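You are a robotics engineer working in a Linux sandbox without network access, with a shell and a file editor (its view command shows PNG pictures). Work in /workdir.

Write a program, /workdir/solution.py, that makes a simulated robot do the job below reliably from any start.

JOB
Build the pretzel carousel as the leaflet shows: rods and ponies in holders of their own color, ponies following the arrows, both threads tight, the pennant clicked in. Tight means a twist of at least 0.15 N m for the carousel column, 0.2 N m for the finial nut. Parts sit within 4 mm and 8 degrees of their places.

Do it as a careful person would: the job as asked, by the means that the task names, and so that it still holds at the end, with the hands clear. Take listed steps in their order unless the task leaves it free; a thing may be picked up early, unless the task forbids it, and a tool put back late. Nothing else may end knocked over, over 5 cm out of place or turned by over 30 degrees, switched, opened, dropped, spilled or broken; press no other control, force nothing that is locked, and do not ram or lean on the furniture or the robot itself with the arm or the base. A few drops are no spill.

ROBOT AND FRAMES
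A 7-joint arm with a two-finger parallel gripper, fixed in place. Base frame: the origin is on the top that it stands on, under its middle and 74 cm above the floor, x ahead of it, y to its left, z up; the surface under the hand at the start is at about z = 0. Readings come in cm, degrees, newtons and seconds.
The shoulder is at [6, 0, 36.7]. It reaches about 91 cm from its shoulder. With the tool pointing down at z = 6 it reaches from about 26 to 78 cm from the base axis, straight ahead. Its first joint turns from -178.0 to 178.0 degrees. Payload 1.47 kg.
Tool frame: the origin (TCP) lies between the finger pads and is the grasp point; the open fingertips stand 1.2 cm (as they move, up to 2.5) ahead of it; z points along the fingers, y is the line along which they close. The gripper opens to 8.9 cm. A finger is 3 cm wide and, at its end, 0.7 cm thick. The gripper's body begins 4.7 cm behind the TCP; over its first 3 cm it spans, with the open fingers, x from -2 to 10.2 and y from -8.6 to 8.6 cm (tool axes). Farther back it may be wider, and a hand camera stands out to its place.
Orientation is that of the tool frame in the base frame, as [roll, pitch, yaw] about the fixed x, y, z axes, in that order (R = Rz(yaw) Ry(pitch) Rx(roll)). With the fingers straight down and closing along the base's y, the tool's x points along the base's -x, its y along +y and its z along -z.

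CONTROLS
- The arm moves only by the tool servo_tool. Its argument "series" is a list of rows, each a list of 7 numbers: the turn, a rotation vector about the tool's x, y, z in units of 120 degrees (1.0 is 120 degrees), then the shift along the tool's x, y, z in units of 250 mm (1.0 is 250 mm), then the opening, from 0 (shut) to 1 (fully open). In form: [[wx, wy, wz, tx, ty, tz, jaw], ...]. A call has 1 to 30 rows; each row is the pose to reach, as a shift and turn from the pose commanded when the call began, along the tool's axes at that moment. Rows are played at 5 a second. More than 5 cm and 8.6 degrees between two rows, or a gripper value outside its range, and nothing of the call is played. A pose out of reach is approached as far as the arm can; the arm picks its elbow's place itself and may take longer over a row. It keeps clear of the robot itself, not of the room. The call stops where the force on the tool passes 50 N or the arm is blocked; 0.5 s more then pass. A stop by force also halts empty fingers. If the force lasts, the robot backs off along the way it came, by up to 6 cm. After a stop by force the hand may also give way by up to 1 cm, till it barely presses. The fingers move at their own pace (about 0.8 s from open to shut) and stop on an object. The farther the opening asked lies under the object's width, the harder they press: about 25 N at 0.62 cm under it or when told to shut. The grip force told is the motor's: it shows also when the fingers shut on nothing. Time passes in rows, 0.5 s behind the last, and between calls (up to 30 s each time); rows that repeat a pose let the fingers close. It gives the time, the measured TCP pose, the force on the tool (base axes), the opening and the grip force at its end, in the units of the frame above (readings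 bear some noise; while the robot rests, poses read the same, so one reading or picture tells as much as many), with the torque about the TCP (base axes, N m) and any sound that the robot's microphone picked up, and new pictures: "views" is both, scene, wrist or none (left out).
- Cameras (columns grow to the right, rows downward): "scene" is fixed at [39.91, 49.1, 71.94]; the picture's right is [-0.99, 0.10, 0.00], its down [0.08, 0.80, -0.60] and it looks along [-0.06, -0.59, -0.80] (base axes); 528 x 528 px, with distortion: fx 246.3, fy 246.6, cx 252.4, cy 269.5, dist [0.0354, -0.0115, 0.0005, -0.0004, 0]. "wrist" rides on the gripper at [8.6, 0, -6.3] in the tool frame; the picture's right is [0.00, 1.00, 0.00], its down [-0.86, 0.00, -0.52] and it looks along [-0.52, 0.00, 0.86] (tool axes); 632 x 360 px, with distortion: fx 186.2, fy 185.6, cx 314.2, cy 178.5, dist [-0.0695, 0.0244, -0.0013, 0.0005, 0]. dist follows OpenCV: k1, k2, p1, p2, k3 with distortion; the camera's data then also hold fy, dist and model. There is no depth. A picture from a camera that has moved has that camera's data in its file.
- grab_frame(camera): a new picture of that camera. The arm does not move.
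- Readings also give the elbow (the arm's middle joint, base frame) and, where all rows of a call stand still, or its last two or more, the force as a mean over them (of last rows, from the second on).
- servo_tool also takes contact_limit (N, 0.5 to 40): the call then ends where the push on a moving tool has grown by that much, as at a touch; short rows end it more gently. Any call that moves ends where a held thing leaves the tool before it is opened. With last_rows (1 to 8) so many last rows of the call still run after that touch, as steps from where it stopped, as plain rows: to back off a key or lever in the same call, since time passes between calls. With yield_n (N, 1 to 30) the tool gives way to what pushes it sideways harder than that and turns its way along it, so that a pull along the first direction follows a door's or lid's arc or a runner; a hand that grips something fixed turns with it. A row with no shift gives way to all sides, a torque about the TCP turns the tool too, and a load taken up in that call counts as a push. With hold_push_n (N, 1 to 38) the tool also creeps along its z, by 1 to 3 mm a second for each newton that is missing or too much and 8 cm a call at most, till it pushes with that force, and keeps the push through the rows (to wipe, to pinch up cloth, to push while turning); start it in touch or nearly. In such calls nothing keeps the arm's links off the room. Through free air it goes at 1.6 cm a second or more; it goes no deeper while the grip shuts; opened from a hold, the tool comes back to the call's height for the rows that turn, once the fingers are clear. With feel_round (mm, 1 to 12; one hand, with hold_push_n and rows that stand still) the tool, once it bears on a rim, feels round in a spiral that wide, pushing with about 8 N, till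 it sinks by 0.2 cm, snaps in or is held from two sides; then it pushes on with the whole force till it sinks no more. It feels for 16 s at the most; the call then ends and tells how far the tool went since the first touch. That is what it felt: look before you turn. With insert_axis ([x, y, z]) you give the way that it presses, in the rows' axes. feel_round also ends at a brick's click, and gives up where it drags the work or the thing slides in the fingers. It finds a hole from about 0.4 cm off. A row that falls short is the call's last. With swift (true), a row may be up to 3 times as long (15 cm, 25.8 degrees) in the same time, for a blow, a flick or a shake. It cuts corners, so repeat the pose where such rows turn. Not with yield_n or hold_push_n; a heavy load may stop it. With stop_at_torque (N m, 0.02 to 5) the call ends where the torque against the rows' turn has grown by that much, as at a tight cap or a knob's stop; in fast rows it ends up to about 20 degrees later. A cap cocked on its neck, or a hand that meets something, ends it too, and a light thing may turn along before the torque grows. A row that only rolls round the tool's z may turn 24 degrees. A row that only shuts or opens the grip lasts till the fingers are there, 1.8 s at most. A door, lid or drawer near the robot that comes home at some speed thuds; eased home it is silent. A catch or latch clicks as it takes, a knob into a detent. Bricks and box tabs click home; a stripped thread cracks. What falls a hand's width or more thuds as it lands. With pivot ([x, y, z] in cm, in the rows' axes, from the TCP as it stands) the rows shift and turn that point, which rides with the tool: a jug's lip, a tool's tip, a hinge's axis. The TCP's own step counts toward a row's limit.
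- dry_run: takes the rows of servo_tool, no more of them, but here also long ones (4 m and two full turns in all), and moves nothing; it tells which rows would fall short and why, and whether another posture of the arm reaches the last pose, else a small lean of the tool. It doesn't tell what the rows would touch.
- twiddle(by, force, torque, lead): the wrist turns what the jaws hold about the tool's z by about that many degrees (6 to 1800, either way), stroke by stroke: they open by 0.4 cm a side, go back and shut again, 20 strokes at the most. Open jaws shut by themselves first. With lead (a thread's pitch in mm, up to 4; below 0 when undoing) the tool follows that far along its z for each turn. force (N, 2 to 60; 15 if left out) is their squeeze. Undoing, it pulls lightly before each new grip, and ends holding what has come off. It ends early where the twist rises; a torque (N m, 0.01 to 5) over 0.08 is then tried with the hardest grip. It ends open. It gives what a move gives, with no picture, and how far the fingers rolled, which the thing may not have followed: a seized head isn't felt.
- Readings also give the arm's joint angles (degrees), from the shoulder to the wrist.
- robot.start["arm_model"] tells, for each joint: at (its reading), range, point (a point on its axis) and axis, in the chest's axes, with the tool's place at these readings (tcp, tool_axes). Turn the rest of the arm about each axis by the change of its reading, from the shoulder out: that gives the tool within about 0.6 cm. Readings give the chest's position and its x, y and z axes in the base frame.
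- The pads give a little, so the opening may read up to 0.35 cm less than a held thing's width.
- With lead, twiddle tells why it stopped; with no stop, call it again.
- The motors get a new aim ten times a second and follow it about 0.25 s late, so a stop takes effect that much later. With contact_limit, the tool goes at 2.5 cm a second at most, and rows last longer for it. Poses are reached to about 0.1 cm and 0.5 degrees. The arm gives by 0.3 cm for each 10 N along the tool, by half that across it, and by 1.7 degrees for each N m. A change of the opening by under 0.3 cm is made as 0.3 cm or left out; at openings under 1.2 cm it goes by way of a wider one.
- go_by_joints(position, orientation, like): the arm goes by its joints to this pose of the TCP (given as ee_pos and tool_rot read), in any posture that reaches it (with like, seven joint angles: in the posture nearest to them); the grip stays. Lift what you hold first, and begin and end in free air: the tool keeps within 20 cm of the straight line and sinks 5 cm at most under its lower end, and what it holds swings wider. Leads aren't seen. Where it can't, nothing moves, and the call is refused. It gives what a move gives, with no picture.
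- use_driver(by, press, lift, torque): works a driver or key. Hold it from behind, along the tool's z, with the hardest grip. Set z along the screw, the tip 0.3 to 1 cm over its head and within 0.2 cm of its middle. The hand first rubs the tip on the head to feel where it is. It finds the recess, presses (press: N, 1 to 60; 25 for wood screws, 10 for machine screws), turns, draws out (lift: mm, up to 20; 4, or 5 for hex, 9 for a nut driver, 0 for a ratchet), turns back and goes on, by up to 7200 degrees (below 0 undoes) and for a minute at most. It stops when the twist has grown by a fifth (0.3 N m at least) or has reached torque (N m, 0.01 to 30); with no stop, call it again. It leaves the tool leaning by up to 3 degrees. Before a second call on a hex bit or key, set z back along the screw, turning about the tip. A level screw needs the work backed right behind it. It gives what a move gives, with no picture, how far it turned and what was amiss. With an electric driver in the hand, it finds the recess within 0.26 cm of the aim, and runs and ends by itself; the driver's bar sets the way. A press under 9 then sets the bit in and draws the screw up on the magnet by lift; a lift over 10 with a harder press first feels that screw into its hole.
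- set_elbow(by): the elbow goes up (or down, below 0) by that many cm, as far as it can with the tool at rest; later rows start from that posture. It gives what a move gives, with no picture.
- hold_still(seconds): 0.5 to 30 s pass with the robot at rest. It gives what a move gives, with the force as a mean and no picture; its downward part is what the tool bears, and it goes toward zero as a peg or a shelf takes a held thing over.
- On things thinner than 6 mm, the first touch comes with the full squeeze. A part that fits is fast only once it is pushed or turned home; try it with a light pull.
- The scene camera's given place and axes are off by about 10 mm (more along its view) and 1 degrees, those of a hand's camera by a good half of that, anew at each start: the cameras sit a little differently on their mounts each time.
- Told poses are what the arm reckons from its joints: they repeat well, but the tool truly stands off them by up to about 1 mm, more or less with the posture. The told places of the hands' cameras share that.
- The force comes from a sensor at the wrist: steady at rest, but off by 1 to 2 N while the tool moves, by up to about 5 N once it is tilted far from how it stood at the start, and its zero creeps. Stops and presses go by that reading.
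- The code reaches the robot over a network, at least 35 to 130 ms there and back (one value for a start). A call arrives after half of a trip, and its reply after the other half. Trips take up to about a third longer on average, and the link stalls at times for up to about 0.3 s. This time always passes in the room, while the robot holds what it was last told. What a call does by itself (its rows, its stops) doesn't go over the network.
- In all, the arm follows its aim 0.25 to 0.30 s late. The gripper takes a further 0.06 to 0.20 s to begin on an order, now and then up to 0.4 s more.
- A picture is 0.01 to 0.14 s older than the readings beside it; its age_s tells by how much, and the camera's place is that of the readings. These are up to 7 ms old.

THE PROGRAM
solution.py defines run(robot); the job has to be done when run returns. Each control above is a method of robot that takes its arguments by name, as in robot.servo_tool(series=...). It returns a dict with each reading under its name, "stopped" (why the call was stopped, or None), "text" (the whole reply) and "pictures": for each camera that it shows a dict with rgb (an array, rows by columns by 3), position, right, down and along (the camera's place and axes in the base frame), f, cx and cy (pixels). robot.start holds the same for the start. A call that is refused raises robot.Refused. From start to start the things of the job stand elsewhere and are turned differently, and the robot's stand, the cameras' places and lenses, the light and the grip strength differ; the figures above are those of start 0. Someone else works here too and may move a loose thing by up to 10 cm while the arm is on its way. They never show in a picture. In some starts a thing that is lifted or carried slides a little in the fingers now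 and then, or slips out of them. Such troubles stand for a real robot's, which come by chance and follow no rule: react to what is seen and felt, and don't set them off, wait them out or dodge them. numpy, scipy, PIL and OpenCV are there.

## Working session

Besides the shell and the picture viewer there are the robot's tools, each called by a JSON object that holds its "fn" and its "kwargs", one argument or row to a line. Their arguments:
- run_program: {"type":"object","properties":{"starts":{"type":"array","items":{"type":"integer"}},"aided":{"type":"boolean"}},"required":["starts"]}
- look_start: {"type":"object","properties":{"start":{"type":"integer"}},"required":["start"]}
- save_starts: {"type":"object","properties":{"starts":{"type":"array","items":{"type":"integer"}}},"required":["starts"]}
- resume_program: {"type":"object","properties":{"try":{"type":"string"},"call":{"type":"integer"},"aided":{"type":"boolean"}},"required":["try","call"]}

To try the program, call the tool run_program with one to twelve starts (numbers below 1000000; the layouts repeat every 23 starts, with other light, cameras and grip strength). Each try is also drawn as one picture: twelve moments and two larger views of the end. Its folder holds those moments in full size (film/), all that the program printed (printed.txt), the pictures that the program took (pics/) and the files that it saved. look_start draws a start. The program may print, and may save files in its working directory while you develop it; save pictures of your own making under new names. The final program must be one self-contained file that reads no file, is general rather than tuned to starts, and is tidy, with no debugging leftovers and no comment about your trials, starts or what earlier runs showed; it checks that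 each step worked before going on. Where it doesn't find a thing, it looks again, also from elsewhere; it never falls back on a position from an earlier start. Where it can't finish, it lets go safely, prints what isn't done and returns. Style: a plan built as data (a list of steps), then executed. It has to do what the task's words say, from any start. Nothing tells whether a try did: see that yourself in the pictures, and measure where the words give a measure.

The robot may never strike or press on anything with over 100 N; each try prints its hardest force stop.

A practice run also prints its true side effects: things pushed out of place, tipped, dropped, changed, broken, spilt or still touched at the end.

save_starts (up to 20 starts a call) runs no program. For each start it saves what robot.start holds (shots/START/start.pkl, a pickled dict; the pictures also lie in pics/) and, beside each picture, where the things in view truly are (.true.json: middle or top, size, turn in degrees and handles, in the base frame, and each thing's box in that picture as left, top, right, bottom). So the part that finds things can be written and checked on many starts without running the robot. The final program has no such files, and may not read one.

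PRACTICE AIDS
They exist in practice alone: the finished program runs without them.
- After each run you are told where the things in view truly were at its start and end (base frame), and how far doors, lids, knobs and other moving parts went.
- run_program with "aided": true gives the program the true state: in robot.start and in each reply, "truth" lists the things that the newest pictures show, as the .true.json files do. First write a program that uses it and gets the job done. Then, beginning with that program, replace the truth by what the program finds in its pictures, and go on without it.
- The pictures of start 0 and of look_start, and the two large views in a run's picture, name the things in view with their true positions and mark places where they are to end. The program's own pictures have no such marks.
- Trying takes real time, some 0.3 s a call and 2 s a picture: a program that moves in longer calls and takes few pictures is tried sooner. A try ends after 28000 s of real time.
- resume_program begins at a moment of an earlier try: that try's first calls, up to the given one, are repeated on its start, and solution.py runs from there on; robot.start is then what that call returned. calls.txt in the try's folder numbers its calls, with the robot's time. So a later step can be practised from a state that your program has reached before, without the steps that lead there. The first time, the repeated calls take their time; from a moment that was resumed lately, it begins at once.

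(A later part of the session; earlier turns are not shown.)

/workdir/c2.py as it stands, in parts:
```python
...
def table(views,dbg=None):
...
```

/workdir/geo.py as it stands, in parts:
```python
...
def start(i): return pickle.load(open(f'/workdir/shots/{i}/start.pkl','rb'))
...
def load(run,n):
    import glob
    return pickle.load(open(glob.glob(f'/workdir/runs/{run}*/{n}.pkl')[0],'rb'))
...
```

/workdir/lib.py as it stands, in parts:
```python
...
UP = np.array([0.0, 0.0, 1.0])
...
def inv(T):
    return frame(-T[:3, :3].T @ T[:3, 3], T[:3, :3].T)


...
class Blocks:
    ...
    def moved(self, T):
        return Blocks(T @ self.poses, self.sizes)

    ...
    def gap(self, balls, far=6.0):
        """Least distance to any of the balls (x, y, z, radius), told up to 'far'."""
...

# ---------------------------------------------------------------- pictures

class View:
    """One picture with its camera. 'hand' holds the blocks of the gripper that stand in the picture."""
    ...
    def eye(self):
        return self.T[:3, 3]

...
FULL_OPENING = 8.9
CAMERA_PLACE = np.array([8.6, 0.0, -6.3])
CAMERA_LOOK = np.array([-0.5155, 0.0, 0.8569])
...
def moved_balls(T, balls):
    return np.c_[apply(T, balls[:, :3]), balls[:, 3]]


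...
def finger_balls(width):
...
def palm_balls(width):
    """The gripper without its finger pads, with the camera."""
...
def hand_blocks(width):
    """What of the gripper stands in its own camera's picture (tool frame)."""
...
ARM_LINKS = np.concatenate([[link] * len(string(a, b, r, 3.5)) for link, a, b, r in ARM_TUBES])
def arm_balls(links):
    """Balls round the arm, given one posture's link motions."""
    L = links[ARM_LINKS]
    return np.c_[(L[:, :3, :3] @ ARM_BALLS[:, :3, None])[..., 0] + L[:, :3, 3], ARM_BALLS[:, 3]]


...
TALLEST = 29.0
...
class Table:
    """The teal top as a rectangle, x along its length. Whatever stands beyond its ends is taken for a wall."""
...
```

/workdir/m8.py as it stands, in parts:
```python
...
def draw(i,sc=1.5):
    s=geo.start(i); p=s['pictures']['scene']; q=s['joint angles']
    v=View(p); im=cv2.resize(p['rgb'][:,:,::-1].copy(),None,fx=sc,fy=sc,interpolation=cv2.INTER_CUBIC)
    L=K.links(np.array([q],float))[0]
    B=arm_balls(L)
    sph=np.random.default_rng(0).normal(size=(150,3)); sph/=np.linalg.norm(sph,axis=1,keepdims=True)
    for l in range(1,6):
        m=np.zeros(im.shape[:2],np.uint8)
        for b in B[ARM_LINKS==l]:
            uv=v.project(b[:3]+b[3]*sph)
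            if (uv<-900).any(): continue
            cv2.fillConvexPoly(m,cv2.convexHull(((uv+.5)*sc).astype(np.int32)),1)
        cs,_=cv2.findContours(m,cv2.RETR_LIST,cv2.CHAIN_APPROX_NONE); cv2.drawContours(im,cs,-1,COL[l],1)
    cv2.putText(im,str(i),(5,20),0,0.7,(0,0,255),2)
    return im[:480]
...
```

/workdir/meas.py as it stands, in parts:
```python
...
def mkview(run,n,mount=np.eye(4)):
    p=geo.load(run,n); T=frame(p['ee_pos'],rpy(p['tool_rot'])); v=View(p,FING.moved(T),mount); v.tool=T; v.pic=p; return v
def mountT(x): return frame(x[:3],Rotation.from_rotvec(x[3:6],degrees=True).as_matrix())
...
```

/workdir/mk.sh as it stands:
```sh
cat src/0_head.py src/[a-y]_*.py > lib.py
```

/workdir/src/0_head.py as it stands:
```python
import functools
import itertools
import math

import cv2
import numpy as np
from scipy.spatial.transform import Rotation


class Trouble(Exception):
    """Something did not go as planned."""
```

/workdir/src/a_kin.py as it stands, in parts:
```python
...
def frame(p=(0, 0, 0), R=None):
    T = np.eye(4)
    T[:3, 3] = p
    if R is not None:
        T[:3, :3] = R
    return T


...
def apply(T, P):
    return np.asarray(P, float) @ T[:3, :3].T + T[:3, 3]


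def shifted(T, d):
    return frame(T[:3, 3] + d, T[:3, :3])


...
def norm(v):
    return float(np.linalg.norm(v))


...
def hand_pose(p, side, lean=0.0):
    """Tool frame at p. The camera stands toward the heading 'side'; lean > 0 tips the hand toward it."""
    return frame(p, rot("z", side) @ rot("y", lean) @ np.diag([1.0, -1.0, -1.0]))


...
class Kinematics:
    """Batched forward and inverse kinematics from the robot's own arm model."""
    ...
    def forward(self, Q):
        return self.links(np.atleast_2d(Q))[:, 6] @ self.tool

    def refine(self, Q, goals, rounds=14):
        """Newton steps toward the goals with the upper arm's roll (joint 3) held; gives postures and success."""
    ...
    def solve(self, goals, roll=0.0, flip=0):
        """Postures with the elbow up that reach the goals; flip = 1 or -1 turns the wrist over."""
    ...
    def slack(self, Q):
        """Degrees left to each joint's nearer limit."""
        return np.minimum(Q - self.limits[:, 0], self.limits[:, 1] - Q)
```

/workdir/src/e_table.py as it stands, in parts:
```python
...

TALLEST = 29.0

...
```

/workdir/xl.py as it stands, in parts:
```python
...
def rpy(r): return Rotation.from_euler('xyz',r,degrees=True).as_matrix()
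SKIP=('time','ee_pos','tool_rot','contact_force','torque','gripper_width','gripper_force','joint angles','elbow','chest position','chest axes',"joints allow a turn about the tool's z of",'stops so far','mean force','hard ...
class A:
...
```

```bash
cd /workdir && cat > src/i_motion.py <<'E'
# ---------------------------------------------------------------- postures and routes

BRANCHES = [(0, 0), (30, 0), (-30, 0), (60, 0), (-60, 0), (85, 0), (-85, 0), (30, 1), (-30, 1), (60, 1), (-60, 1)]
LEAST_SLACK = np.array([8, 8, 8, 3.5, 10, 12, 12])
ARM_MARGIN = 2.5
TRAVEL_MARGIN = 2.2


def padded(balls, margin):
    return balls + (0, 0, 0, margin)


def hand_balls(width, load=np.zeros((0, 4))):
    return np.r_[finger_balls(width), palm_balls(width), load]


class Motion:
    """Finds postures and routes that keep the arm, and the balls that ride on its tool, off given blocks."""

    def __init__(self, start):
        self.kin = Kinematics(start)

    def within_limits(self, Q):
        return (self.kin.slack(Q) > LEAST_SLACK).all(axis=-1)

    def strain(self, Q):
        """Cost of postures: near a limit or a singularity the arm is apt to swing its elbow."""
        tight = np.maximum(0, 1 - self.kin.slack(Q) / (3 * LEAST_SLACK)).sum(axis=-1)
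        return (2.5 * tight + np.abs(Q[..., 2]) / 45 + 1.2 * (np.abs(Q[..., 4]) > 100)
                + 1.5 * np.maximum(0, 1 - np.abs(Q[..., 5]) / 20) + 2 * np.maximum(0, 1 - Q[..., 3] / 40))

    def postures(self, goals):
        """For each goal, its postures as (strain, joints), the easiest first."""
        found = [[] for _ in goals]
        for roll, flip in BRANCHES if len(goals) else ():
            Q, ok = self.kin.solve(goals, roll, flip)
            strain = self.strain(Q)
            for k in np.flatnonzero(ok & self.within_limits(Q)):
                found[k].append((strain[k], Q[k]))
        return [sorted(options, key=lambda option: option[0]) for options in found]

    def spare(self, q, riders, blocks):
        """Room to spare in one posture; below 0 something is too near."""
        links = self.kin.links(q[None])[0]
        arm = arm_balls(links)
        riders = moved_balls(links[6] @ self.kin.tool, riders)
        trunk, outer = arm[ARM_LINKS <= 2], np.r_[arm[ARM_LINKS == 5], riders[::3]]
        own = (np.linalg.norm(trunk[:, None, :3] - outer[:, :3], axis=2) - trunk[:, 3:] - outer[:, 3]).min()
        return min(blocks.gap(padded(arm[ARM_LINKS > 0], ARM_MARGIN)), blocks.gap(riders), own - 1.0)

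    def swing(self, a, b):
        """Postures on the way from a to b, close enough to miss nothing between them."""
        n = math.ceil(np.abs(b - a) @ (0.8, 0.8, 0.5, 0.6, 0.35, 0.35, 0.15) / 1.5) + 1
        return np.linspace(a, b, n + 1)

    def route(self, a, b, riders, blocks):
        """Postures to pass on the way from a to b, b included; None where there is no way."""
        riders = padded(riders, TRAVEL_MARGIN - 0.4)
        floors = {0: min(0, self.spare(a, riders, blocks) - 0.2), 1: min(0, self.spare(b, riders, blocks) - 0.2)}
        nodes = np.array([a, b] + self.vias(a, b, riders, blocks))
        cost = np.linalg.norm((nodes[:, None] - nodes) * (1, 1, 0.6, 0.8, 0.6, 0.6, 0.4), axis=2) + 25
        free = set()
        for _ in range(150):
            _, before = dijkstra(cost, indices=1, return_predecessors=True)
            if before[0] < 0:
                return None
            path = [0]
            while path[-1] != 1:
                path.append(before[path[-1]])
            for i, j in zip(path, path[1:]):
                if (i, j) not in free:
                    Q = self.swing(nodes[i], nodes[j])
                    floor = np.linspace(floors.get(i, 0), floors.get(j, 0), len(Q))
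                    order = np.random.default_rng(0).permutation(len(Q))
                    if any(self.spare(Q[k], riders, blocks) < floor[k] for k in order):
                        cost[i, j] = cost[j, i] = np.inf
                        break
                    free.add((i, j))
            else:
                return list(nodes[path[1:]])
        return None

    def vias(self, a, b, riders, blocks):
        """Free postures that a route may use: both ends raised or drawn in, and some scattered between them."""
        seeds, goals = [], []
        for q in (a, b, (a + b) / 2):
            T = self.kin.forward(q)[0]
            out = (T[:3, 3] - self.kin.shoulder) * (1, 1, 0)
            for rise, pull in itertools.product((6, 13, 22, 32), (0, 0.6)):
                seeds.append(q)
                goals.append(shifted(T, rise * UP + pull * (42 / norm(out) - 1) * out))
        Q, ok = self.kin.refine(seeds, np.array(goals), 25)
        Q = Q[ok]
        if len(Q):
            rng = np.random.default_rng(1)
            mixes = np.where(rng.random((60, 7)) < 0.5, Q[rng.integers(len(Q), size=60)], Q[rng.integers(len(Q), size=60)])
            Q = np.r_[Q, mixes + rng.normal(0, 12, (60, 7))]
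        return [q for q in Q[(self.kin.slack(Q) > 3).all(axis=1)] if self.spare(q, riders, blocks) > 0.3]

    def legs(self, a, b):
        """The swing from a to b, cut into legs over which the tool stays near a straight line."""
        P = self.kin.forward(np.linspace(a, b, 9))[:, :3, 3]
        astray = np.linalg.norm(P - np.linspace(P[0], P[-1], 9), axis=1).max()
        if astray < 14 and P[:, 2].min() > min(P[0, 2], P[-1, 2]) - 3:
            return [b]
        return self.legs(a, (a + b) / 2) + self.legs((a + b) / 2, b)

    def along(self, q, poses):
        """Postures that follow poses from q, as far as the arm can without a jump."""
        Q, ok = self.kin.refine(np.tile(q, (len(poses), 1)), np.array(poses), 25)
        ok &= self.within_limits(Q) & (np.abs(np.diff(np.r_[[q], Q], axis=0)).max(axis=1) < 14)
        return Q[:np.argmin(np.r_[ok, False])]


E
cat > src/j_arm.py <<'E'
# ---------------------------------------------------------------- the arm

class Arm:
    """The robot's controls in terms of frames, with the latest readings."""

    def __init__(self, robot):
        self.robot = robot
        self.reading = robot.start
        self.asked_width = min(robot.start["gripper_width"], FULL_OPENING)

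    @property
    def tool(self):
        return frame(self.reading["ee_pos"], Rotation.from_euler("xyz", self.reading["tool_rot"], degrees=True).as_matrix())

    @property
    def joints(self):
        return np.array(self.reading["joint angles"], float)

    @property
    def width(self):
        return self.reading["gripper_width"]

    def call(self, control, **arguments):
        try:
            self.reading = getattr(self.robot, control)(**arguments)
        except self.robot.Refused as refusal:
            raise Trouble(f"{control} was refused: {refusal}") from refusal
        return self.reading

    def play(self, rows, **options):
        jaw = self.asked_width / FULL_OPENING
        return self.call("servo_tool", series=[[*map(float, row), jaw] for row in rows], views="none", **options)

    def slide(self, goal, step=3.0, turn=6.0, **options):
        """Moves the tool straight to the goal; tells whether it got there without a stop."""
        while True:
            D = inv(self.tool) @ goal
            w = Rotation.from_matrix(D[:3, :3]).as_rotvec(degrees=True)
            n = max(1, math.ceil(norm(D[:3, 3]) / step), math.ceil(norm(w) / turn))
            rows = [np.r_[w / 120, D[:3, 3] / 25] * k / n for k in range(1, min(n, 29) + 1)]
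            if self.play(rows + rows[-1:], **options)["stopped"]:
                return False
            if n <= 29:
                return True

    def set_jaws(self, width):
        self.asked_width = min(max(width, 0.0), FULL_OPENING)
        self.play([np.zeros(6)])

    def swing(self, goal, posture):
        self.call("go_by_joints", position=goal[:3, 3].tolist(), like=posture.tolist(),
                  orientation=Rotation.from_matrix(goal[:3, :3]).as_euler("xyz", degrees=True).tolist())
        if self.reading["stopped"]:
            raise Trouble(f"the arm was stopped on its way: {self.reading['stopped']}")

    def picture(self, camera="wrist"):
        return self.robot.grab_frame(camera=camera)["pictures"][camera]


E
sed -i 's/^from scipy.spatial.transform import Rotation/from scipy.sparse.csgraph import dijkstra\nfrom scipy.spatial.transform import Rotation/' src/0_head.py
cat > src/k_job.py <<'E'
# ---------------------------------------------------------------- looking about

def camera_pose(target, side, lean, distance):
    """Tool frame from which the hand's camera has the target in the middle of its picture."""
    R = hand_pose((0, 0, 0), side, lean)[:3, :3]
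    return frame(target - R @ (CAMERA_LOOK * distance + CAMERA_PLACE), R)


class Job:
    def __init__(self, robot):
        self.arm = Arm(robot)
        self.motion = Motion(robot.start)
        self.mount = np.eye(4)
        self.table = Table([View(picture) for picture in robot.start["pictures"].values()])
        self.things = {}

    def obstacles(self):
        return self.table.room + self.table.top + self.table.unexplored

    def riders(self):
        return hand_balls(round(self.arm.width, 1))

    def look(self):
        return View(self.arm.picture(), hand_blocks(self.arm.width).moved(self.arm.tool), self.mount)

    def travel(self, goal, posture):
        """Goes through free air to a pose; tells whether there was a way."""
        route = self.motion.route(self.arm.joints, posture, self.riders(), self.obstacles())
        if route is None:
            return False
        stops = [q for a, b in zip([self.arm.joints] + route, route) for q in self.motion.legs(a, b)]
        for q in stops[:-1]:
            self.arm.swing(self.motion.kin.forward(q)[0], q)
        self.arm.swing(goal, posture)
        return True

    def view_of(self, target, distance):
        """Takes a picture of a point from the handiest free place; None where there is none."""
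        choices = list(itertools.product(range(0, 360, 20), (-60, -45, -31, -15, 0, 15)))
        goals = [camera_pose(target, side, lean, distance) for side, lean in choices]
        options = [(0.5 * strain + abs(lean + 31) / 15 + norm(q - self.arm.joints) / 80, goal, q)
                   for (side, lean), goal, postures in zip(choices, goals, self.motion.postures(goals))
                   for strain, q in postures]
        riders, blocks = padded(self.riders(), TRAVEL_MARGIN), self.obstacles()
        free = ((goal, q) for _, goal, q in sorted(options, key=lambda option: option[0])
                if self.motion.spare(q, riders, blocks) > 0.5)
        for goal, q in itertools.islice(free, 4):
            if self.travel(goal, q):
                return self.look()
        return None

    def survey(self):
        tool = self.arm.tool
        self.arm.slide(shifted(tool, max(0, TALLEST + 8 - tool[2, 3]) * UP))
        shoulder = self.motion.kin.shoulder * (1, 1, 0)
        spots = [apply(self.table.T, (x, y, 0)) - shoulder for x in (-33, 0, 33) for y in (-15, 15)]
        spots = [shoulder + d * np.clip(norm(d), 28, 68) / norm(d) for d in spots]
        views = []
        while spots:
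            spots.sort(key=lambda spot: -norm(spot - self.arm.tool[:3, 3]))
            views.append(self.view_of(spots.pop(), 46))
        return [view for view in views if view]
E
sh mk.sh
cat > dev.py <<'E'
# development wrapper: logs every call and keeps every picture
import sys; sys.path.insert(0,'/workdir')
import pickle, time, numpy as np
SKIP=('time','ee_pos','tool_rot','contact_force','torque','gripper_width','gripper_force','joint angles','elbow','chest position','chest axes',"joints allow a turn about the tool's z of",'stops so far','mean force','hardest press of base, trunk or arm so far')
def P(*a):
    with open('log.txt','a') as f: print(*a,file=f)
class Spy:
    def __init__(s,r): s.r=r; s.start=r.start; s.Refused=r.Refused; s.last=r.start; s.n=0; s.calls=0; s.truth=None
    def __getattr__(s,name):
        def f(**k):
            s.calls+=1
            try: l=getattr(s.r,name)(**k)
            except s.Refused as e: P(s.calls,name,'REFUSED',e); raise
            if name=='grab_frame':
                d=dict(l['pictures'][k['camera']]); d.update(ee_pos=s.last['ee_pos'],tool_rot=s.last['tool_rot'],w=s.last['gripper_width'],q=s.last['joint angles'],truth=l.get('truth'))
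                s.truth=l.get('truth'); pickle.dump(d,open('p%03d.pkl'%s.n,'wb')); P(s.calls,'pic p%03d'%s.n); s.n+=1
                return l
            o={a:(np.round(b,2).tolist() if not isinstance(b,str) else b) for a,b in k.items() if a not in('series','views','position','orientation','like')}
            q=np.array(l['joint angles']); ex=''
            if 'like' in k: ex='dq %.0f'%np.abs(q-k['like']).max()
            elif 'series' in k: ex='n%d d%.2f dq3 %.0f'%(len(k['series']),25*np.linalg.norm(k['series'][-1][3:6]),q[2]-s.last['joint angles'][2])
            P(s.calls,name[:5],o or '',ex,'t',l['time'],l['ee_pos'],l['tool_rot'],'F',l['contact_force'],'T',l['torque'],'w',l['gripper_width'],'q',[round(x) for x in q])
            t=[x for x in l['text'].split('\n') if x.split(':')[0] not in SKIP]
            if t: P('   ',[x.replace('the force on the tool changed by as much as was asked','TOUCH').split('; the commanded')[0] for x in t])
            s.last=l
            return l
        return f
E
cat > fake.py <<'E'
# kinematic stand-in for the robot, for offline planning tests
from meas import *
class Fake:
    class Refused(Exception): pass
    def __init__(s,i):
        s.start=geo.start(i); s.K=Kinematics(s.start); s.q=np.array(s.start['joint angles']); s.w=8.87; s.log=[]
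    def rep(s):
        T=s.K.forward(s.q)[0]
        return {'ee_pos':T[:3,3],'tool_rot':Rotation.from_matrix(T[:3,:3]).as_euler('xyz',degrees=True),'joint angles':s.q,'gripper_width':s.w,'stopped':None,'text':''}
    def servo_tool(s,series,**k):
        T=s.K.forward(s.q)[0]
        for r in series:
            G=T@frame(np.array(r[3:6])*25,Rotation.from_rotvec(np.array(r[:3])*120,degrees=True).as_matrix())
            s.q=s.K.refine([s.q],G[None])[0][0]; s.w=r[6]*8.9
        return s.rep()
    def go_by_joints(s,position,orientation,like):
        s.log.append(np.abs(np.array(like)-s.q).max().round()); s.q=np.array(like); return s.rep()
    def grab_frame(s,camera): s.log.append('pic'); return {'pictures':s.start['pictures']}
E
cat > t_survey.py <<'E'
from fake import *
import time
for i in range(0,63):
    r=Fake(i); t=time.time(); j=Job(r)
    sp=j.motion.spare(r.q,j.riders(),j.table.room)
    V=j.survey()
    print(i,j.table.half.round(),'spare %.1f'%sp,len(V),'%.1fs'%(time.time()-t),' '.join(str(x) if x=='pic' else '%d'%x for x in r.log).replace(' pic',';'))
E
python t_survey.py
```

```text
0 [61. 43.] spare 3.8 0 1.7s 
1 [61. 41.] spare 3.7 0 1.7s 
2 [58. 41.] spare 3.8 0 1.6s 
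3 [58. 41.] spare 3.8 0 1.7s 
4 [58. 40.] spare 3.8 0 1.7s 
5 [58. 39.] spare 3.8 0 1.7s 
6 [60. 40.] spare 3.7 0 1.7s 
7 [62. 41.] spare 3.8 0 1.6s 
8 [62. 42.] spare 0.2 0 1.6s 
9 [61. 42.] spare 3.8 0 1.6s 
10 [60. 41.] spare 3.8 0 1.6s 
11 [60. 39.] spare 3.8 0 1.6s 
12 [61. 40.] spare 3.7 0 1.7s 
13 [60. 40.] spare 3.7 0 1.7s 
14 [60. 43.] spare 3.8 0 1.6s 
15 [61. 41.] spare 3.8 0 1.6s 
16 [61. 40.] spare 3.8 0 1.6s 
17 [61. 41.] spare 3.1 0 1.5s 
18 [61. 40.] spare 3.8 0 1.6s 
19 [58. 40.] spare 3.8 0 1.6s 
20 [61. 41.] spare 3.7 0 1.6s 
21 [60. 41.] spare 3.7 0 1.6s 
22 [58. 41.] spare 3.8 0 1.6s 
23 [60. 40.] spare 3.7 0 1.6s 
24 [60. 41.] spare 3.8 0 1.6s 
25 [60. 41.] spare 3.3 0 1.6s 
26 [58. 39.] spare 3.8 0 1.6s 
27 [60. 40.] spare 3.8 0 1.6s 
28 [60. 40.] spare 3.8 0 1.7s 
29 [60. 40.] spare 3.7 0 1.7s 
30 [60. 42.] spare 3.8 0 1.6s 
31 [60. 42.] spare 3.7 0 1.7s 
32 [59. 41.] spare 3.7 0 1.7s 
33 [59. 40.] spare 0.3 0 1.7s 
34 [61. 41.] spare 3.8 0 1.8s 
35 [61. 41.] spare 3.8 0 1.8s 
36 [60. 41.] spare 3.7 0 1.7s 
37 [60. 41.] spare 3.7 0 1.7s 
38 [60. 40.] spare 3.8 0 1.7s 
39 [61. 40.] spare 3.7 0 1.7s 
40 [59. 39.] spare 3.7 0 1.7s 
41 [61. 40.] spare 3.7 0 1.8s 
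42 [61. 40.] spare 3.8 0 1.9s 
43 [61. 41.] spare 3.7 0 1.8s 
44 [60. 42.] spare 0.4 0 1.8s 
45 [62. 42.] spare 3.8 0 1.8s 
46 [60. 40.] spare 3.7 0 1.8s 
47 [62. 41.] spare 3.8 0 1.7s 
48 [60. 40.] spare 3.8 0 1.8s 
49 [60. 42.] spare 3.8 0 2.0s 
50 [60. 40.] spare -0.3 0 1.8s 
51 [60. 40.] spare 3.8 0 1.7s 
52 [60. 41.] spare 3.8 0 1.7s 
53 [58. 39.] spare 3.8 0 1.6s 
54 [59. 41.] spare 3.8 0 1.7s 
55 [58. 40.] spare 3.7 0 1.7s 
56 [60. 40.] spare -5.3 0 1.6s 
57 [60. 41.] spare 3.7 0 1.7s 
58 [60. 40.] spare 3.8 0 1.8s 
59 [62. 42.] spare -1.5 0 1.8s 
60 [63. 43.] spare 3.8 0 1.7s 
61 [60. 40.] spare 3.8 0 1.7s 
62 [60. 40.] spare 3.7 0 1.7s 
```

```bash
cd /workdir && sed -i 's/^TALLEST = 29.0/TALLEST = 28.0/' src/e_table.py && sh mk.sh && python t_survey.py
```

```text
0 [61. 43.] spare 3.8 6 1.2s 32; 42; 32; 43; 46; 62 62;
1 [61. 41.] spare 3.7 6 1.2s 68; 42; 42 21; 33 66; 47; 24;
2 [58. 41.] spare 3.8 6 1.1s 33; 40; 41; 31; 61; 21;
3 [58. 41.] spare 3.8 6 1.2s 45; 32 48; 68 44; 27; 34; 21;
4 [58. 40.] spare 3.8 6 1.1s 36; 28; 24; 43; 86; 18;
5 [58. 39.] spare 3.8 6 1.1s 29; 37; 23; 74; 48; 23;
6 [60. 40.] spare 3.7 6 1.1s 32; 48; 112; 44 44; 41; 30;
7 [62. 41.] spare 3.8 6 1.1s 30; 27; 34; 48; 24; 78;
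8 [62. 42.] spare 0.8 6 1.1s 43; 71; 97; 12; 58; 24;
9 [61. 42.] spare 3.8 6 1.0s 30; 19; 38; 26; 24; 43;
10 [60. 41.] spare 3.8 6 1.0s 23; 55; 24; 28; 36; 16;
11 [60. 39.] spare 3.8 6 1.0s 29; 33; 80; 47; 34; 30;
12 [61. 40.] spare 3.7 6 1.1s 63; 38; 60; 35; 49; 75;
13 [60. 40.] spare 3.7 6 1.2s 47; 37; 86 24; 35; 70; 24;
14 [60. 43.] spare 3.8 6 1.1s 39; 27; 46; 19; 37 37; 23;
15 [61. 41.] spare 3.8 6 1.1s 28; 35; 82; 47; 34; 29;
16 [61. 40.] spare 3.8 6 1.1s 23; 34; 45; 46; 77 77; 25;
17 [61. 41.] spare 3.1 6 1.1s 62; 35; 24; 44; 79; 15;
18 [61. 40.] spare 3.8 6 1.1s 34; 35; 79; 47; 35; 29;
19 [58. 40.] spare 3.8 6 1.1s 30; 37; 10; 78; 49; 24;
20 [61. 41.] spare 3.7 6 1.3s 45; 13 84; 90 84; 47 49; 49; 29;
21 [60. 41.] spare 3.7 6 1.1s 80; 46; 17; 46; 50; 23;
22 [58. 41.] spare 3.8 6 1.1s 24; 31; 34; 14; 67; 23;
23 [60. 40.] spare 3.7 6 1.1s 57; 30; 32; 37; 79; 31;
24 [60. 41.] spare 3.8 6 1.2s 26; 33; 45; 40 21; 37 67; 20;
25 [60. 41.] spare 3.3 6 1.1s 35; 40; 35; 31; 63; 60;
26 [58. 39.] spare 3.8 6 1.0s 34; 38; 27; 51; 76; 24;
27 [60. 40.] spare 3.8 6 1.0s 32; 31; 24; 48; 81; 20;
28 [60. 40.] spare 3.8 6 1.1s 66; 9; 30; 32; 24; 49;
29 [60. 40.] spare 3.7 6 1.1s 57; 50; 40 73; 46 46; 40; 30;
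30 [60. 42.] spare 3.8 6 1.0s 39; 51; 33; 50; 36; 24;
31 [60. 42.] spare 3.7 6 1.1s 46; 74; 97; 13; 57; 24;
32 [59. 41.] spare 3.7 6 1.0s 53; 68; 25; 30; 33; 25;
33 [59. 40.] spare 0.6 6 1.0s 75; 35; 94; 13; 56; 23;
34 [61. 41.] spare 3.8 6 1.0s 34; 32; 77; 46; 33; 30;
35 [61. 41.] spare 3.8 6 1.1s 29; 37; 35; 45; 41; 79;
36 [60. 41.] spare 3.7 6 1.1s 53; 60; 23; 32; 37; 23;
37 [60. 41.] spare 3.7 6 1.5s 75; 80; 56 45; 30 53 46; 60; 24;
38 [60. 40.] spare 3.8 6 1.0s 47; 49; 33; 30; 66; 35;
39 [61. 40.] spare 3.7 6 1.0s 53; 48; 44; 46 46; 34; 24;
40 [59. 39.] spare 3.7 6 1.0s 49; 76; 23; 54; 82; 14;
41 [61. 40.] spare 3.7 6 1.1s 57; 78; 67 53; 47 79; 46; 22;
42 [61. 40.] spare 3.8 6 1.0s 27; 14; 30; 30; 23; 49;
43 [61. 41.] spare 3.7 6 1.0s 66; 34; 51; 46; 44; 28;
44 [60. 42.] spare 0.4 6 1.0s 22 88; 32; 25; 45; 81; 14;
45 [62. 42.] spare 3.8 6 1.0s 24; 29; 44; 29; 25; 42;
46 [60. 40.] spare 3.7 6 0.9s 44; 30; 30; 27; 87; 38;
47 [62. 41.] spare 3.8 6 1.0s 29; 24; 44; 31; 25; 44;
48 [60. 40.] spare 3.8 6 1.0s 31; 39; 39; 30; 62; 38;
49 [60. 42.] spare 3.8 6 1.0s 36; 49; 32; 49; 33; 23;
50 [60. 40.] spare -0.3 6 1.1s 33 33 48; 47; 24; 31; 37; 20;
51 [60. 40.] spare 3.8 6 1.0s 28; 26; 41; 14; 71; 23;
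52 [60. 41.] spare 3.8 6 1.0s 55; 46; 11 39; 43 43; 42; 30;
53 [58. 39.] spare 3.8 6 1.0s 32; 27; 39; 24; 48; 84;
54 [59. 41.] spare 3.8 6 1.0s 32; 33; 25; 43; 85; 13;
55 [58. 40.] spare 3.8 6 1.0s 37; 28; 25; 43; 88; 22;
56 [60. 40.] spare -4.3 6 1.0s 47; 32; 34; 11; 54; 23;
57 [60. 41.] spare 3.7 6 1.1s 40; 41; 46; 55 27; 77 77; 22;
58 [60. 40.] spare 3.8 6 1.0s 26; 33; 36; 45; 56; 82;
59 [62. 42.] spare -0.5 6 1.0s 48; 50; 13; 32; 36; 23;
60 [63. 43.] spare 3.8 6 1.0s 45; 32; 43; 31; 50 50; 20;
61 [60. 40.] spare 3.8 6 1.0s 27; 45; 50; 33; 30; 51 51;
62 [60. 40.] spare 3.7 6 1.1s 32; 53; 61 70; 30 30; 31; 25;
```

```bash
cd /workdir && cat > solution.py <<'E'
import sys; sys.path.insert(0,'/workdir')
from lib import *
import dev, pickle
def run(robot):
    pickle.dump(dict(robot.start),open('start.pkl','wb'))
    j=Job(dev.Spy(robot))
    j.survey()
E
```

```text
(no output)
```

{"fn": "run_program", "kwargs": {
  "starts": [2,3,29,7,56,37,41,20],
  "aided": true
}}

```text
start 2: the program ran to its end; ended at 14 s after 13 calls; force stops 0; side effects: none; picture: runs/024_start2/film.png
truly, at the start (base frame, cm): carousel base middle [25.0, 28.5, 2.1], turned 0.0 degrees; rod guide middle [6.9, 35.1, 1.0], turned 116.0 degrees; pink pretzel rod middle [41.4, 18.6, 7.4], turned -176.0 degrees; white pretzel rod middle [40.5, 30.0, 7.4], turned -176.0 degrees; pink pretzel rod middle [41.1, 22.4, 7.4], turned -176.0 degrees; white pretzel rod middle [40.2, 33.8, 7.4], turned -176.0 degrees; pink pretzel rod middle [40.8, 26.2, 7.4], turned -176.0 degrees; white pretzel rod middle [39.9, 37.6, 7.4], turned -176.0 degrees; blue pony middle [50.9, 27.3, 4.0], turned -9.0 degrees; yellow pony middle [51.8, 33.2, 4.0], turned -9.0 degrees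; purple pony middle [52.7, 39.1, 4.0], turned -9.0 degrees; blue pony middle [59.4, 26.0, 4.0], turned -9.0 degrees; yellow pony middle [60.3, 31.9, 4.0], turned -9.0 degrees; purple pony middle [61.2, 37.9, 4.0], turned -9.0 degrees; striped canopy middle [-19.2, 39.5, 2.9], turned -39.0 degrees; carousel column middle [18.4, 40.5, 1.1], turned -2.0 degrees
truly, at the end (base frame, cm): carousel base middle [25.0, 28.5, 2.1], turned 0.0 degrees; rod guide middle [6.9, 35.1, 1.0], turned 116.0 degrees; pink pretzel rod middle [41.4, 18.6, 7.4], turned -176.0 degrees; white pretzel rod middle [40.5, 30.0, 7.4], turned -176.0 degrees; pink pretzel rod middle [41.1, 22.4, 7.4], turned -176.0 degrees; white pretzel rod middle [40.2, 33.8, 7.4], turned -176.0 degrees; pink pretzel rod middle [40.8, 26.2, 7.4], turned -176.0 degrees; white pretzel rod middle [39.9, 37.6, 7.4], turned -176.0 degrees; blue pony middle [50.9, 27.3, 4.0], turned -9.0 degrees; yellow pony middle [51.8, 33.2, 4.0], turned -9.0 degrees; purple pony middle [52.7, 39.1, 4.0], turned -9.0 degrees; blue pony middle [59.4, 26.0, 4.0], turned -9.0 degrees; yellow pony middle [60.3, 31.9, 4.0], turned -9.0 degrees; purple pony middle [61.2, 37.9, 4.0], turned -9.0 degrees; striped canopy middle [-19.2, 39.5, 2.9], turned -39.0 degrees; carousel column middle [18.4, 40.5, 1.1], turned -2.0 degrees

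start 3: the program ran to its end; ended at 17 s after 15 calls; force stops 0; side effects: none; picture: runs/024_start3/film.png
truly, at the start (base frame, cm): carousel base middle [18.7, -35.5, 2.1], turned 94.0 degrees; rod guide middle [17.3, -52.6, 1.0], turned 88.0 degrees; pink pretzel rod middle [34.5, -18.8, 7.4], turned -86.0 degrees; white pretzel rod middle [23.1, -19.7, 7.4], turned -86.0 degrees; pink pretzel rod middle [30.7, -19.1, 7.4], turned -86.0 degrees; white pretzel rod middle [19.3, -19.9, 7.4], turned -86.0 degrees; pink pretzel rod middle [26.9, -19.4, 7.4], turned -86.0 degrees; white pretzel rod middle [15.6, -20.2, 7.4], turned -86.0 degrees; blue pony middle [29.3, -1.7, 4.0], turned 99.0 degrees; yellow pony middle [23.4, -2.7, 4.0], turned 99.0 degrees; purple pony middle [17.5, -3.7, 4.0], turned 99.0 degrees; blue pony middle [27.9, 6.8, 4.0], turned 99.0 degrees; yellow pony middle [22.0, 5.8, 4.0], turned 99.0 degrees; purple pony middle [16.1, 4.8, 4.0], turned 99.0 degrees; striped canopy middle [29.1, -73.4, 2.9], turned -151.0 degrees; carousel column middle [33.7, -43.2, 1.1], turned -177.0 degrees
truly, at the end (base frame, cm): carousel base middle [18.7, -35.5, 2.1], turned 94.0 degrees; rod guide middle [17.3, -52.6, 1.0], turned 88.0 degrees; white pretzel rod middle [23.1, -19.7, 7.4], turned -86.0 degrees; striped canopy middle [29.1, -73.4, 2.9], turned -151.0 degrees; carousel column middle [33.7, -43.2, 1.1], turned -177.0 degrees; finial nut middle [39.5, -50.4, 1.4], turned -86.0 degrees; peg block middle [30.0, -51.5, 1.2], turned 90.0 degrees; leaflet middle [-4.8, -36.1, 13.3], turned 85.0 degrees

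start 29: the program ran to its end; ended at 16 s after 14 calls; force stops 0; side effects: none; picture: runs/024_start29/film.png
truly, at the start (base frame, cm): carousel base middle [26.4, -17.1, 2.1], turned 179.0 degrees; rod guide middle [32.5, 6.6, 1.0], turned -67.0 degrees; pink pretzel rod middle [23.5, -34.7, 7.4], turned 90.0 degrees; white pretzel rod middle [34.9, -34.6, 7.4], turned 90.0 degrees; pink pretzel rod middle [27.3, -34.7, 7.4], turned 90.0 degrees; white pretzel rod middle [38.7, -34.6, 7.4], turned 90.0 degrees; pink pretzel rod middle [31.1, -34.6, 7.4], turned 90.0 degrees; white pretzel rod middle [42.5, -34.6, 7.4], turned 90.0 degrees; blue pony middle [26.3, -42.8, 4.0], turned -97.0 degrees; yellow pony middle [32.2, -43.5, 4.0], turned -97.0 degrees; purple pony middle [38.2, -44.3, 4.0], turned -97.0 degrees; blue pony middle [25.2, -51.3, 4.0], turned -97.0 degrees; yellow pony middle [31.1, -52.1, 4.0], turned -97.0 degrees; purple pony middle [37.1, -52.8, 4.0], turned -97.0 degrees; striped canopy middle [38.9, 27.8, 2.9], turned 102.0 degrees; carousel column middle [8.4, -22.1, 1.1], turned 97.0 degrees
truly, at the end (base frame, cm): carousel base middle [26.4, -17.1, 2.1], turned 179.0 degrees; rod guide middle [32.5, 6.6, 1.0], turned -67.0 degrees; pink pretzel rod middle [23.5, -34.7, 7.4], turned 90.0 degrees; white pretzel rod middle [34.9, -34.6, 7.4], turned 90.0 degrees; pink pretzel rod middle [27.3, -34.7, 7.4], turned 90.0 degrees; white pretzel rod middle [38.7, -34.6, 7.4], turned 90.0 degrees; pink pretzel rod middle [31.1, -34.6, 7.4], turned 90.0 degrees; white pretzel rod middle [42.5, -34.6, 7.4], turned 90.0 degrees; blue pony middle [26.3, -42.8, 4.0], turned -97.0 degrees; yellow pony middle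 [32.2, -43.5, 4.0], turned -97.0 degrees; purple pony middle [38.2, -44.3, 4.0], turned -97.0 degrees; blue pony middle [25.2, -51.3, 4.0], turned -97.0 degrees; yellow pony middle [31.1, -52.1, 4.0], turned -97.0 degrees; purple pony middle [37.1, -52.8, 4.0], turned -97.0 degrees; striped canopy middle [38.9, 27.8, 2.9], turned 102.0 degrees; carousel column middle [8.4, -22.1, 1.1], turned 97.0 degrees

start 7: the program ran to its end; ended at 14 s after 13 calls; force stops 0; side effects: none; picture: runs/024_start7/film.png
truly, at the start (base frame, cm): carousel base middle [16.8, -34.4, 2.1], turned 7.0 degrees; rod guide middle [42.3, -56.3, 1.0], turned -80.0 degrees; pink pretzel rod middle [28.9, -18.4, 7.4], turned -92.0 degrees; white pretzel rod middle [17.5, -18.0, 7.4], turned -92.0 degrees; pink pretzel rod middle [25.1, -18.2, 7.4], turned -92.0 degrees; white pretzel rod middle [13.7, -17.9, 7.4], turned -92.0 degrees; pink pretzel rod middle [21.3, -18.1, 7.4], turned -92.0 degrees; white pretzel rod middle [9.9, -17.8, 7.4], turned -92.0 degrees; blue pony middle [30.9, -5.8, 4.0], turned 63.0 degrees; yellow pony middle [25.6, -3.1, 4.0], turned 63.0 degrees; purple pony middle [20.2, -0.4, 4.0], turned 63.0 degrees; blue pony middle [34.8, 1.9, 4.0], turned 63.0 degrees; yellow pony middle [29.4, 4.6, 4.0], turned 63.0 degrees; purple pony middle [24.1, 7.3, 4.0], turned 63.0 degrees; striped canopy middle [2.6, -74.1, 2.9], turned 168.0 degrees; carousel column middle [41.6, -33.3, 1.1], turned -7.0 degrees
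truly, at the end (base frame, cm): carousel base middle [16.8, -34.4, 2.1], turned 7.0 degrees; rod guide middle [42.3, -56.3, 1.0], turned -80.0 degrees; pink pretzel rod middle [28.9, -18.4, 7.4], turned -92.0 degrees; white pretzel rod middle [17.5, -18.0, 7.4], turned -92.0 degrees; pink pretzel rod middle [25.1, -18.2, 7.4], turned -92.0 degrees; white pretzel rod middle [13.7, -17.9, 7.4], turned -92.0 degrees; pink pretzel rod middle [21.3, -18.1, 7.4], turned -92.0 degrees; white pretzel rod middle [9.9, -17.8, 7.4], turned -92.0 degrees; blue pony middle [30.9, -5.8, 4.0], turned 63.0 degrees; yellow pony middle [25.6, -3.1, 4.0], turned 63.0 degrees; purple pony middle [20.2, -0.4, 4.0], turned 63.0 degrees; blue pony middle [34.8, 1.9, 4.0], turned 63.0 degrees; yellow pony middle [29.4, 4.6, 4.0], turned 63.0 degrees; purple pony middle [24.1, 7.3, 4.0], turned 63.0 degrees; striped canopy middle [2.6, -74.1, 2.9], turned 168.0 degrees; carousel column middle [41.6, -33.3, 1.1], turned -7.0 degrees

start 56: the program ran to its end; ended at 15 s after 13 calls; force stops 0; side effects: none; picture: runs/024_start56/film.png
truly, at the start (base frame, cm): carousel base middle [40.6, 25.6, 2.1], turned 102.0 degrees; rod guide middle [20.7, 26.0, 1.0], turned 85.0 degrees; pink pretzel rod middle [57.7, 11.5, 7.4], turned -175.0 degrees; white pretzel rod middle [56.7, 22.9, 7.4], turned -175.0 degrees; pink pretzel rod middle [57.3, 15.3, 7.4], turned -175.0 degrees; white pretzel rod middle [56.4, 26.7, 7.4], turned -175.0 degrees; pink pretzel rod middle [57.0, 19.1, 7.4], turned -175.0 degrees; white pretzel rod middle [56.0, 30.5, 7.4], turned -175.0 degrees; blue pony middle [69.7, 17.3, 4.0], turned 14.0 degrees; yellow pony middle [68.2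, 23.1, 4.0], turned 14.0 degrees; purple pony middle [66.7, 28.9, 4.0], turned 14.0 degrees; blue pony middle [78.0, 19.4, 4.0], turned 14.0 degrees; yellow pony middle [76.6, 25.2, 4.0], turned 14.0 degrees; purple pony middle [75.1, 31.0, 4.0], turned 14.0 degrees; striped canopy middle [1.9, 35.7, 2.9], turned -87.0 degrees; carousel column middle [32.5, 8.4, 1.1], turned 84.0 degrees
truly, at the end (base frame, cm): carousel base middle [40.6, 25.6, 2.1], turned 102.0 degrees; rod guide middle [20.7, 26.0, 1.0], turned 85.0 degrees; pink pretzel rod middle [57.7, 11.5, 7.4], turned -175.0 degrees; white pretzel rod middle [56.7, 22.9, 7.4], turned -175.0 degrees; pink pretzel rod middle [57.3, 15.3, 7.4], turned -175.0 degrees; white pretzel rod middle [56.4, 26.7, 7.4], turned -175.0 degrees; pink pretzel rod middle [57.0, 19.1, 7.4], turned -175.0 degrees; white pretzel rod middle [56.0, 30.5, 7.4], turned -175.0 degrees; blue pony middle [69.7, 17.3, 4.0], turned 14.0 degrees; yellow pony middle [68.2, 23.1, 4.0], turned 14.0 degrees; purple pony middle [66.7, 28.9, 4.0], turned 14.0 degrees; blue pony middle [78.0, 19.4, 4.0], turned 14.0 degrees; yellow pony middle [76.6, 25.2, 4.0], turned 14.0 degrees; purple pony middle [75.1, 31.0, 4.0], turned 14.0 degrees; striped canopy middle [1.9, 35.7, 2.9], turned -87.0 degrees; carousel column middle [32.5, 8.4, 1.1], turned 84.0 degrees

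start 37: the program ran to its end; ended at 19 s after 15 calls; force stops 0; side effects: none; picture: runs/024_start37/film.png
truly, at the start (base frame, cm): carousel base middle [33.9, 14.7, 2.1], turned -55.0 degrees; rod guide middle [59.8, 13.3, 1.0], turned 23.0 degrees; pink pretzel rod middle [23.1, 1.3, 7.4], turned 48.0 degrees; white pretzel rod middle [31.6, -6.3, 7.4], turned 48.0 degrees; pink pretzel rod middle [25.9, -1.2, 7.4], turned 48.0 degrees; white pretzel rod middle [34.4, -8.9, 7.4], turned 48.0 degrees; pink pretzel rod middle [28.7, -3.8, 7.4], turned 48.0 degrees; white pretzel rod middle [37.2, -11.4, 7.4], turned 48.0 degrees; blue pony middle [22.2, -16.5, 4.0], turned -141.0 degrees; yellow pony middle [25.9, -21.2, 4.0], turned -141.0 degrees; purple pony middle [29.7, -25.9, 4.0], turned -141.0 degrees; blue pony middle [15.5, -21.9, 4.0], turned -141.0 degrees; yellow pony middle [19.2, -26.6, 4.0], turned -141.0 degrees; purple pony middle [23.0, -31.2, 4.0], turned -141.0 degrees; striped canopy middle [82.4, 23.8, 2.9], turned -158.0 degrees; carousel column middle [51.9, 2.8, 1.1], turned 155.0 degrees
truly, at the end (base frame, cm): carousel base middle [33.9, 14.7, 2.1], turned -55.0 degrees; rod guide middle [59.8, 13.3, 1.0], turned 23.0 degrees; pink pretzel rod middle [23.1, 1.3, 7.4], turned 48.0 degrees; white pretzel rod middle [31.6, -6.3, 7.4], turned 48.0 degrees; pink pretzel rod middle [25.9, -1.2, 7.4], turned 48.0 degrees; white pretzel rod middle [34.4, -8.9, 7.4], turned 48.0 degrees; pink pretzel rod middle [28.7, -3.8, 7.4], turned 48.0 degrees; white pretzel rod middle [37.2, -11.4, 7.4], turned 48.0 degrees; blue pony middle [22.2, -16.5, 4.0], turned -141.0 degrees; yellow pony middle [25.9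, -21.2, 4.0], turned -141.0 degrees; purple pony middle [29.7, -25.9, 4.0], turned -141.0 degrees; blue pony middle [15.5, -21.9, 4.0], turned -141.0 degrees; yellow pony middle [19.2, -26.6, 4.0], turned -141.0 degrees; purple pony middle [23.0, -31.2, 4.0], turned -141.0 degrees; striped canopy middle [82.4, 23.8, 2.9], turned -158.0 degrees; carousel column middle [51.9, 2.8, 1.1], turned 155.0 degrees

start 41: the program ran to its end; ended at 19 s after 15 calls; force stops 0; side effects: none; picture: runs/024_start41/film.png
truly, at the start (base frame, cm): carousel base middle [37.8, -2.5, 2.1], turned -135.0 degrees; rod guide middle [53.1, 8.2, 1.0], turned -153.0 degrees; pink pretzel rod middle [22.0, -6.1, 7.4], turned 49.0 degrees; white pretzel rod middle [30.6, -13.5, 7.4], turned 49.0 degrees; pink pretzel rod middle [24.9, -8.6, 7.4], turned 49.0 degrees; white pretzel rod middle [33.5, -16.0, 7.4], turned 49.0 degrees; pink pretzel rod middle [27.8, -11.0, 7.4], turned 49.0 degrees; white pretzel rod middle [36.4, -18.5, 7.4], turned 49.0 degrees; blue pony middle [17.9, -18.9, 4.0], turned -156.0 degrees; yellow pony middle [20.3, -24.4, 4.0], turned -156.0 degrees; purple pony middle [22.7, -29.9, 4.0], turned -156.0 degrees; blue pony middle [10.0, -22.3, 4.0], turned -156.0 degrees; yellow pony middle [12.4, -27.8, 4.0], turned -156.0 degrees; purple pony middle [14.8, -33.3, 4.0], turned -156.0 degrees; striped canopy middle [72.3, 21.2, 2.9], turned -14.0 degrees; carousel column middle [22.2, 5.1, 1.1], turned -152.0 degrees
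truly, at the end (base frame, cm): carousel base middle [37.8, -2.5, 2.1], turned -135.0 degrees; rod guide middle [53.1, 8.2, 1.0], turned -153.0 degrees; pink pretzel rod middle [22.0, -6.1, 7.4], turned 49.0 degrees; white pretzel rod middle [30.6, -13.5, 7.4], turned 49.0 degrees; pink pretzel rod middle [24.9, -8.6, 7.4], turned 49.0 degrees; white pretzel rod middle [33.5, -16.0, 7.4], turned 49.0 degrees; pink pretzel rod middle [27.8, -11.0, 7.4], turned 49.0 degrees; white pretzel rod middle [36.4, -18.5, 7.4], turned 49.0 degrees; blue pony middle [17.9, -18.9, 4.0], turned -156.0 degrees; yellow pony middle [20.3, -24.4, 4.0], turned -156.0 degrees; purple pony middle [22.7, -29.9, 4.0], turned -156.0 degrees; blue pony middle [10.0, -22.3, 4.0], turned -156.0 degrees; yellow pony middle [12.4, -27.8, 4.0], turned -156.0 degrees; purple pony middle [14.8, -33.3, 4.0], turned -156.0 degrees; striped canopy middle [72.3, 21.2, 2.9], turned -14.0 degrees; carousel column middle [22.2, 5.1, 1.1], turned -152.0 degrees

start 20: the program ran to its end; ended at 23 s after 16 calls; force stops 0; side effects: none; picture: runs/024_start20/film.png
truly, at the start (base frame, cm): carousel base middle [33.9, -3.4, 2.1], turned -51.0 degrees; rod guide middle [28.2, 22.6, 1.0], turned 37.0 degrees; pink pretzel rod middle [44.8, -15.6, 7.4], turned 129.0 degrees; white pretzel rod middle [53.6, -8.4, 7.4], turned 129.0 degrees; pink pretzel rod middle [47.7, -13.2, 7.4], turned 129.0 degrees; white pretzel rod middle [56.5, -6.0, 7.4], turned 129.0 degrees; pink pretzel rod middle [50.7, -10.8, 7.4], turned 129.0 degrees; white pretzel rod middle [59.5, -3.6, 7.4], turned 129.0 degrees; blue pony middle [54.7, -28.8, 4.0], turned -24.0 degrees; yellow pony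 middle [57.1, -23.3, 4.0], turned -24.0 degrees; purple pony middle [59.5, -17.8, 4.0], turned -24.0 degrees; blue pony middle [62.5, -32.3, 4.0], turned -24.0 degrees; yellow pony middle [65.0, -26.8, 4.0], turned -24.0 degrees; purple pony middle [67.4, -21.3, 4.0], turned -24.0 degrees; striped canopy middle [6.9, 33.8, 2.9], turned 96.0 degrees; carousel column middle [46.8, 7.8, 1.1], turned -58.0 degrees
truly, at the end (base frame, cm): carousel base middle [33.9, -3.4, 2.1], turned -51.0 degrees; rod guide middle [28.2, 22.6, 1.0], turned 37.0 degrees; pink pretzel rod middle [44.8, -15.6, 7.4], turned 129.0 degrees; white pretzel rod middle [53.6, -8.4, 7.4], turned 129.0 degrees; pink pretzel rod middle [47.7, -13.2, 7.4], turned 129.0 degrees; white pretzel rod middle [56.5, -6.0, 7.4], turned 129.0 degrees; pink pretzel rod middle [50.7, -10.8, 7.4], turned 129.0 degrees; white pretzel rod middle [59.5, -3.6, 7.4], turned 129.0 degrees; blue pony middle [54.7, -28.8, 4.0], turned -24.0 degrees; yellow pony middle [57.1, -23.3, 4.0], turned -24.0 degrees; purple pony middle [59.5, -17.8, 4.0], turned -24.0 degrees; blue pony middle [62.5, -32.3, 4.0], turned -24.0 degrees; yellow pony middle [65.0, -26.8, 4.0], turned -24.0 degrees; purple pony middle [67.4, -21.3, 4.0], turned -24.0 degrees; striped canopy middle [6.9, 33.8, 2.9], turned 96.0 degrees; carousel column middle [46.8, 7.8, 1.1], turned -58.0 degrees
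```

```bash
cd /workdir && grep -h "go_by\|servo" runs/024_start{20,56}/log.txt | cut -c1-200 | head -20; grep -h -o "dq [0-9]*" runs/024_*/log.txt | sort | uniq -c; python - <<'E'
import pickle,cv2,numpy as np
rows=[]
for s in (2,3,56,20):
    rows.append([pickle.load(open(f'runs/024_start{s}/p{k:03d}.pkl','rb'))['rgb'][:,:,::-1] for k in range(6)])
im=np.vstack([np.hstack(r[k:k+3]) for r in rows for k in (0,3)])
cv2.imwrite('v/a.png',cv2.resize(im,None,fx=.72,fy=.72,interpolation=cv2.INTER_AREA))
E
```

```text
1 servo  n4 d7.08 dq3 -8 t 1.5 [45.3, -9.42, 36.0] [180.0, 0.0, 180.0] F [0.1, 0.2, 0.3] T [-0.04, 0.02, 0.0] w 8.88 q [-102, -53, 64, 122, 46, 88, 128]
2 go_by  dq 1 t 3.2 [34.38, -9.48, 36.19] [179.8, -30.9, -139.8] F [0.3, 0.5, 0.4] T [-0.04, 0.02, 0.01] w 8.88 q [-76, -41, 59, 130, 6, 87, 111]
4 go_by  dq 1 t 5.5 [48.19, 14.8, 36.13] [179.8, -31.0, -80.0] F [0.2, 0.8, 0.7] T [-0.05, 0.03, -0.01] w 8.88 q [-69, -39, 85, 112, 8, 75, 92]
6 go_by  dq 1 t 6.8 [48.19, 14.68, 42.14] [179.9, -30.9, -79.9] F [0.0, 0.4, 0.8] T [0.02, 0.01, 0.0] w 8.88 q [-66, -27, 84, 104, -4, 83, 97]
7 go_by  dq 0 t 10.0 [22.4, 36.84, 36.13] [179.9, -31.1, -40.1] F [0.4, 0.0, 0.0] T [0.0, 0.06, -0.02] w 8.88 q [19, -6, 60, 117, -22, 83, 124]
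9 go_by  dq 0 t 12.8 [18.76, 36.9, 50.07] [172.3, -23.2, 39.0] F [0.9, 0.5, 0.5] T [-0.07, 0.16, 0.0] w 8.88 q [45, -32, 28, 120, -5, 72, 34]
10 go_by  dq 0 t 15.3 [4.4, 24.22, 36.22] [179.9, -31.1, 120.0] F [0.0, 0.5, 0.7] T [-0.11, -0.02, 0.02] w 8.88 q [75, -78, 0, 169, 24, 67, -50]
12 go_by  dq 0 t 17.5 [39.14, 15.62, 40.57] [-179.2, -31.0, 48.9] F [-0.1, 0.9, 0.0] T [-0.12, 0.0, -0.04] w 8.88 q [18, -43, 0, 150, 22, 48, -43]
13 go_by  dq 2 t 20.2 [47.14, -32.2, 36.17] [-180.0, -31.0, -20.1] F [0.0, 0.0, 0.3] T [0.0, 0.02, 0.01] w 8.88 q [-38, -8, -2, 132, 21, 29, -36]
15 go_by  dq 0 t 22.6 [68.09, -12.62, 36.26] [179.9, -31.2, 0.0] F [-0.1, 0.6, 0.6] T [-0.09, 0.05, -0.04] w 8.88 q [-13, 11, 0, 109, 13, 30, -22]
1 servo  n5 d11.08 dq3 -0 t 1.7 [49.52, -20.09, 36.02] [-180.0, 0.0, -180.0] F [0.2, 0.1, 0.0] T [-0.02, 0.03, 0.0] w 8.87 q [-16, 1, -9, 111, 0, 69, 155]
2 go_by  dq 19 t 3.6 [43.18, 11.11, 36.18] [-180.0, -31.2, -100.0] F [0.7, -0.7, -1.0] T [0.02, 0.09, -0.06] w 8.87 q [12, -2, 19, 115, -23, 89, 135]
4 go_by  dq 2 t 6.5 [39.38, 39.59, 36.19] [179.9, -30.8, -39.8] F [-0.2, -0.5, 0.5] T [0.09, 0.0, 0.04] w 8.87 q [61, 12, 2, 100, -31, 78, 112]
6 go_by  dq 5 t 9.0 [15.45, 27.7, 36.2] [179.8, -30.8, -39.8] F [-0.3, -0.3, 0.3] T [0.05, -0.02, 0.03] w 8.87 q [86, -22, 4, 134, -22, 89, 134]
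8 go_by  dq 0 t 10.5 [14.11, 33.18, 35.94] [180.0, -15.0, -39.8] F [0.0, -0.3, -0.1] T [0.04, -0.02, 0.01] w 8.87 q [85, -20, 0, 130, -13, 78, 128]
10 go_by  dq 0 t 13.4 [62.07, 33.4, 36.21] [-180.0, -31.0, -20.0] F [-0.6, 0.1, 0.7] T [0.0, -0.03, 0.02] w 8.87 q [38, 23, 0, 89, -32, 55, 74]
12 go_by  dq 0 t 15.0 [70.46, 9.39, 36.17] [-179.7, -30.9, -40.2] F [-0.2, -0.4, 0.6] T [0.08, 0.01, 0.03] w 8.87 q [15, 22, 0, 91, -32, 53, 72]
     15 dq 0
     17 dq 1
      1 dq 12
      1 dq 19
      9 dq 2
      4 dq 3
      3 dq 4
      4 dq 5
      1 dq 6
      3 dq 7
```

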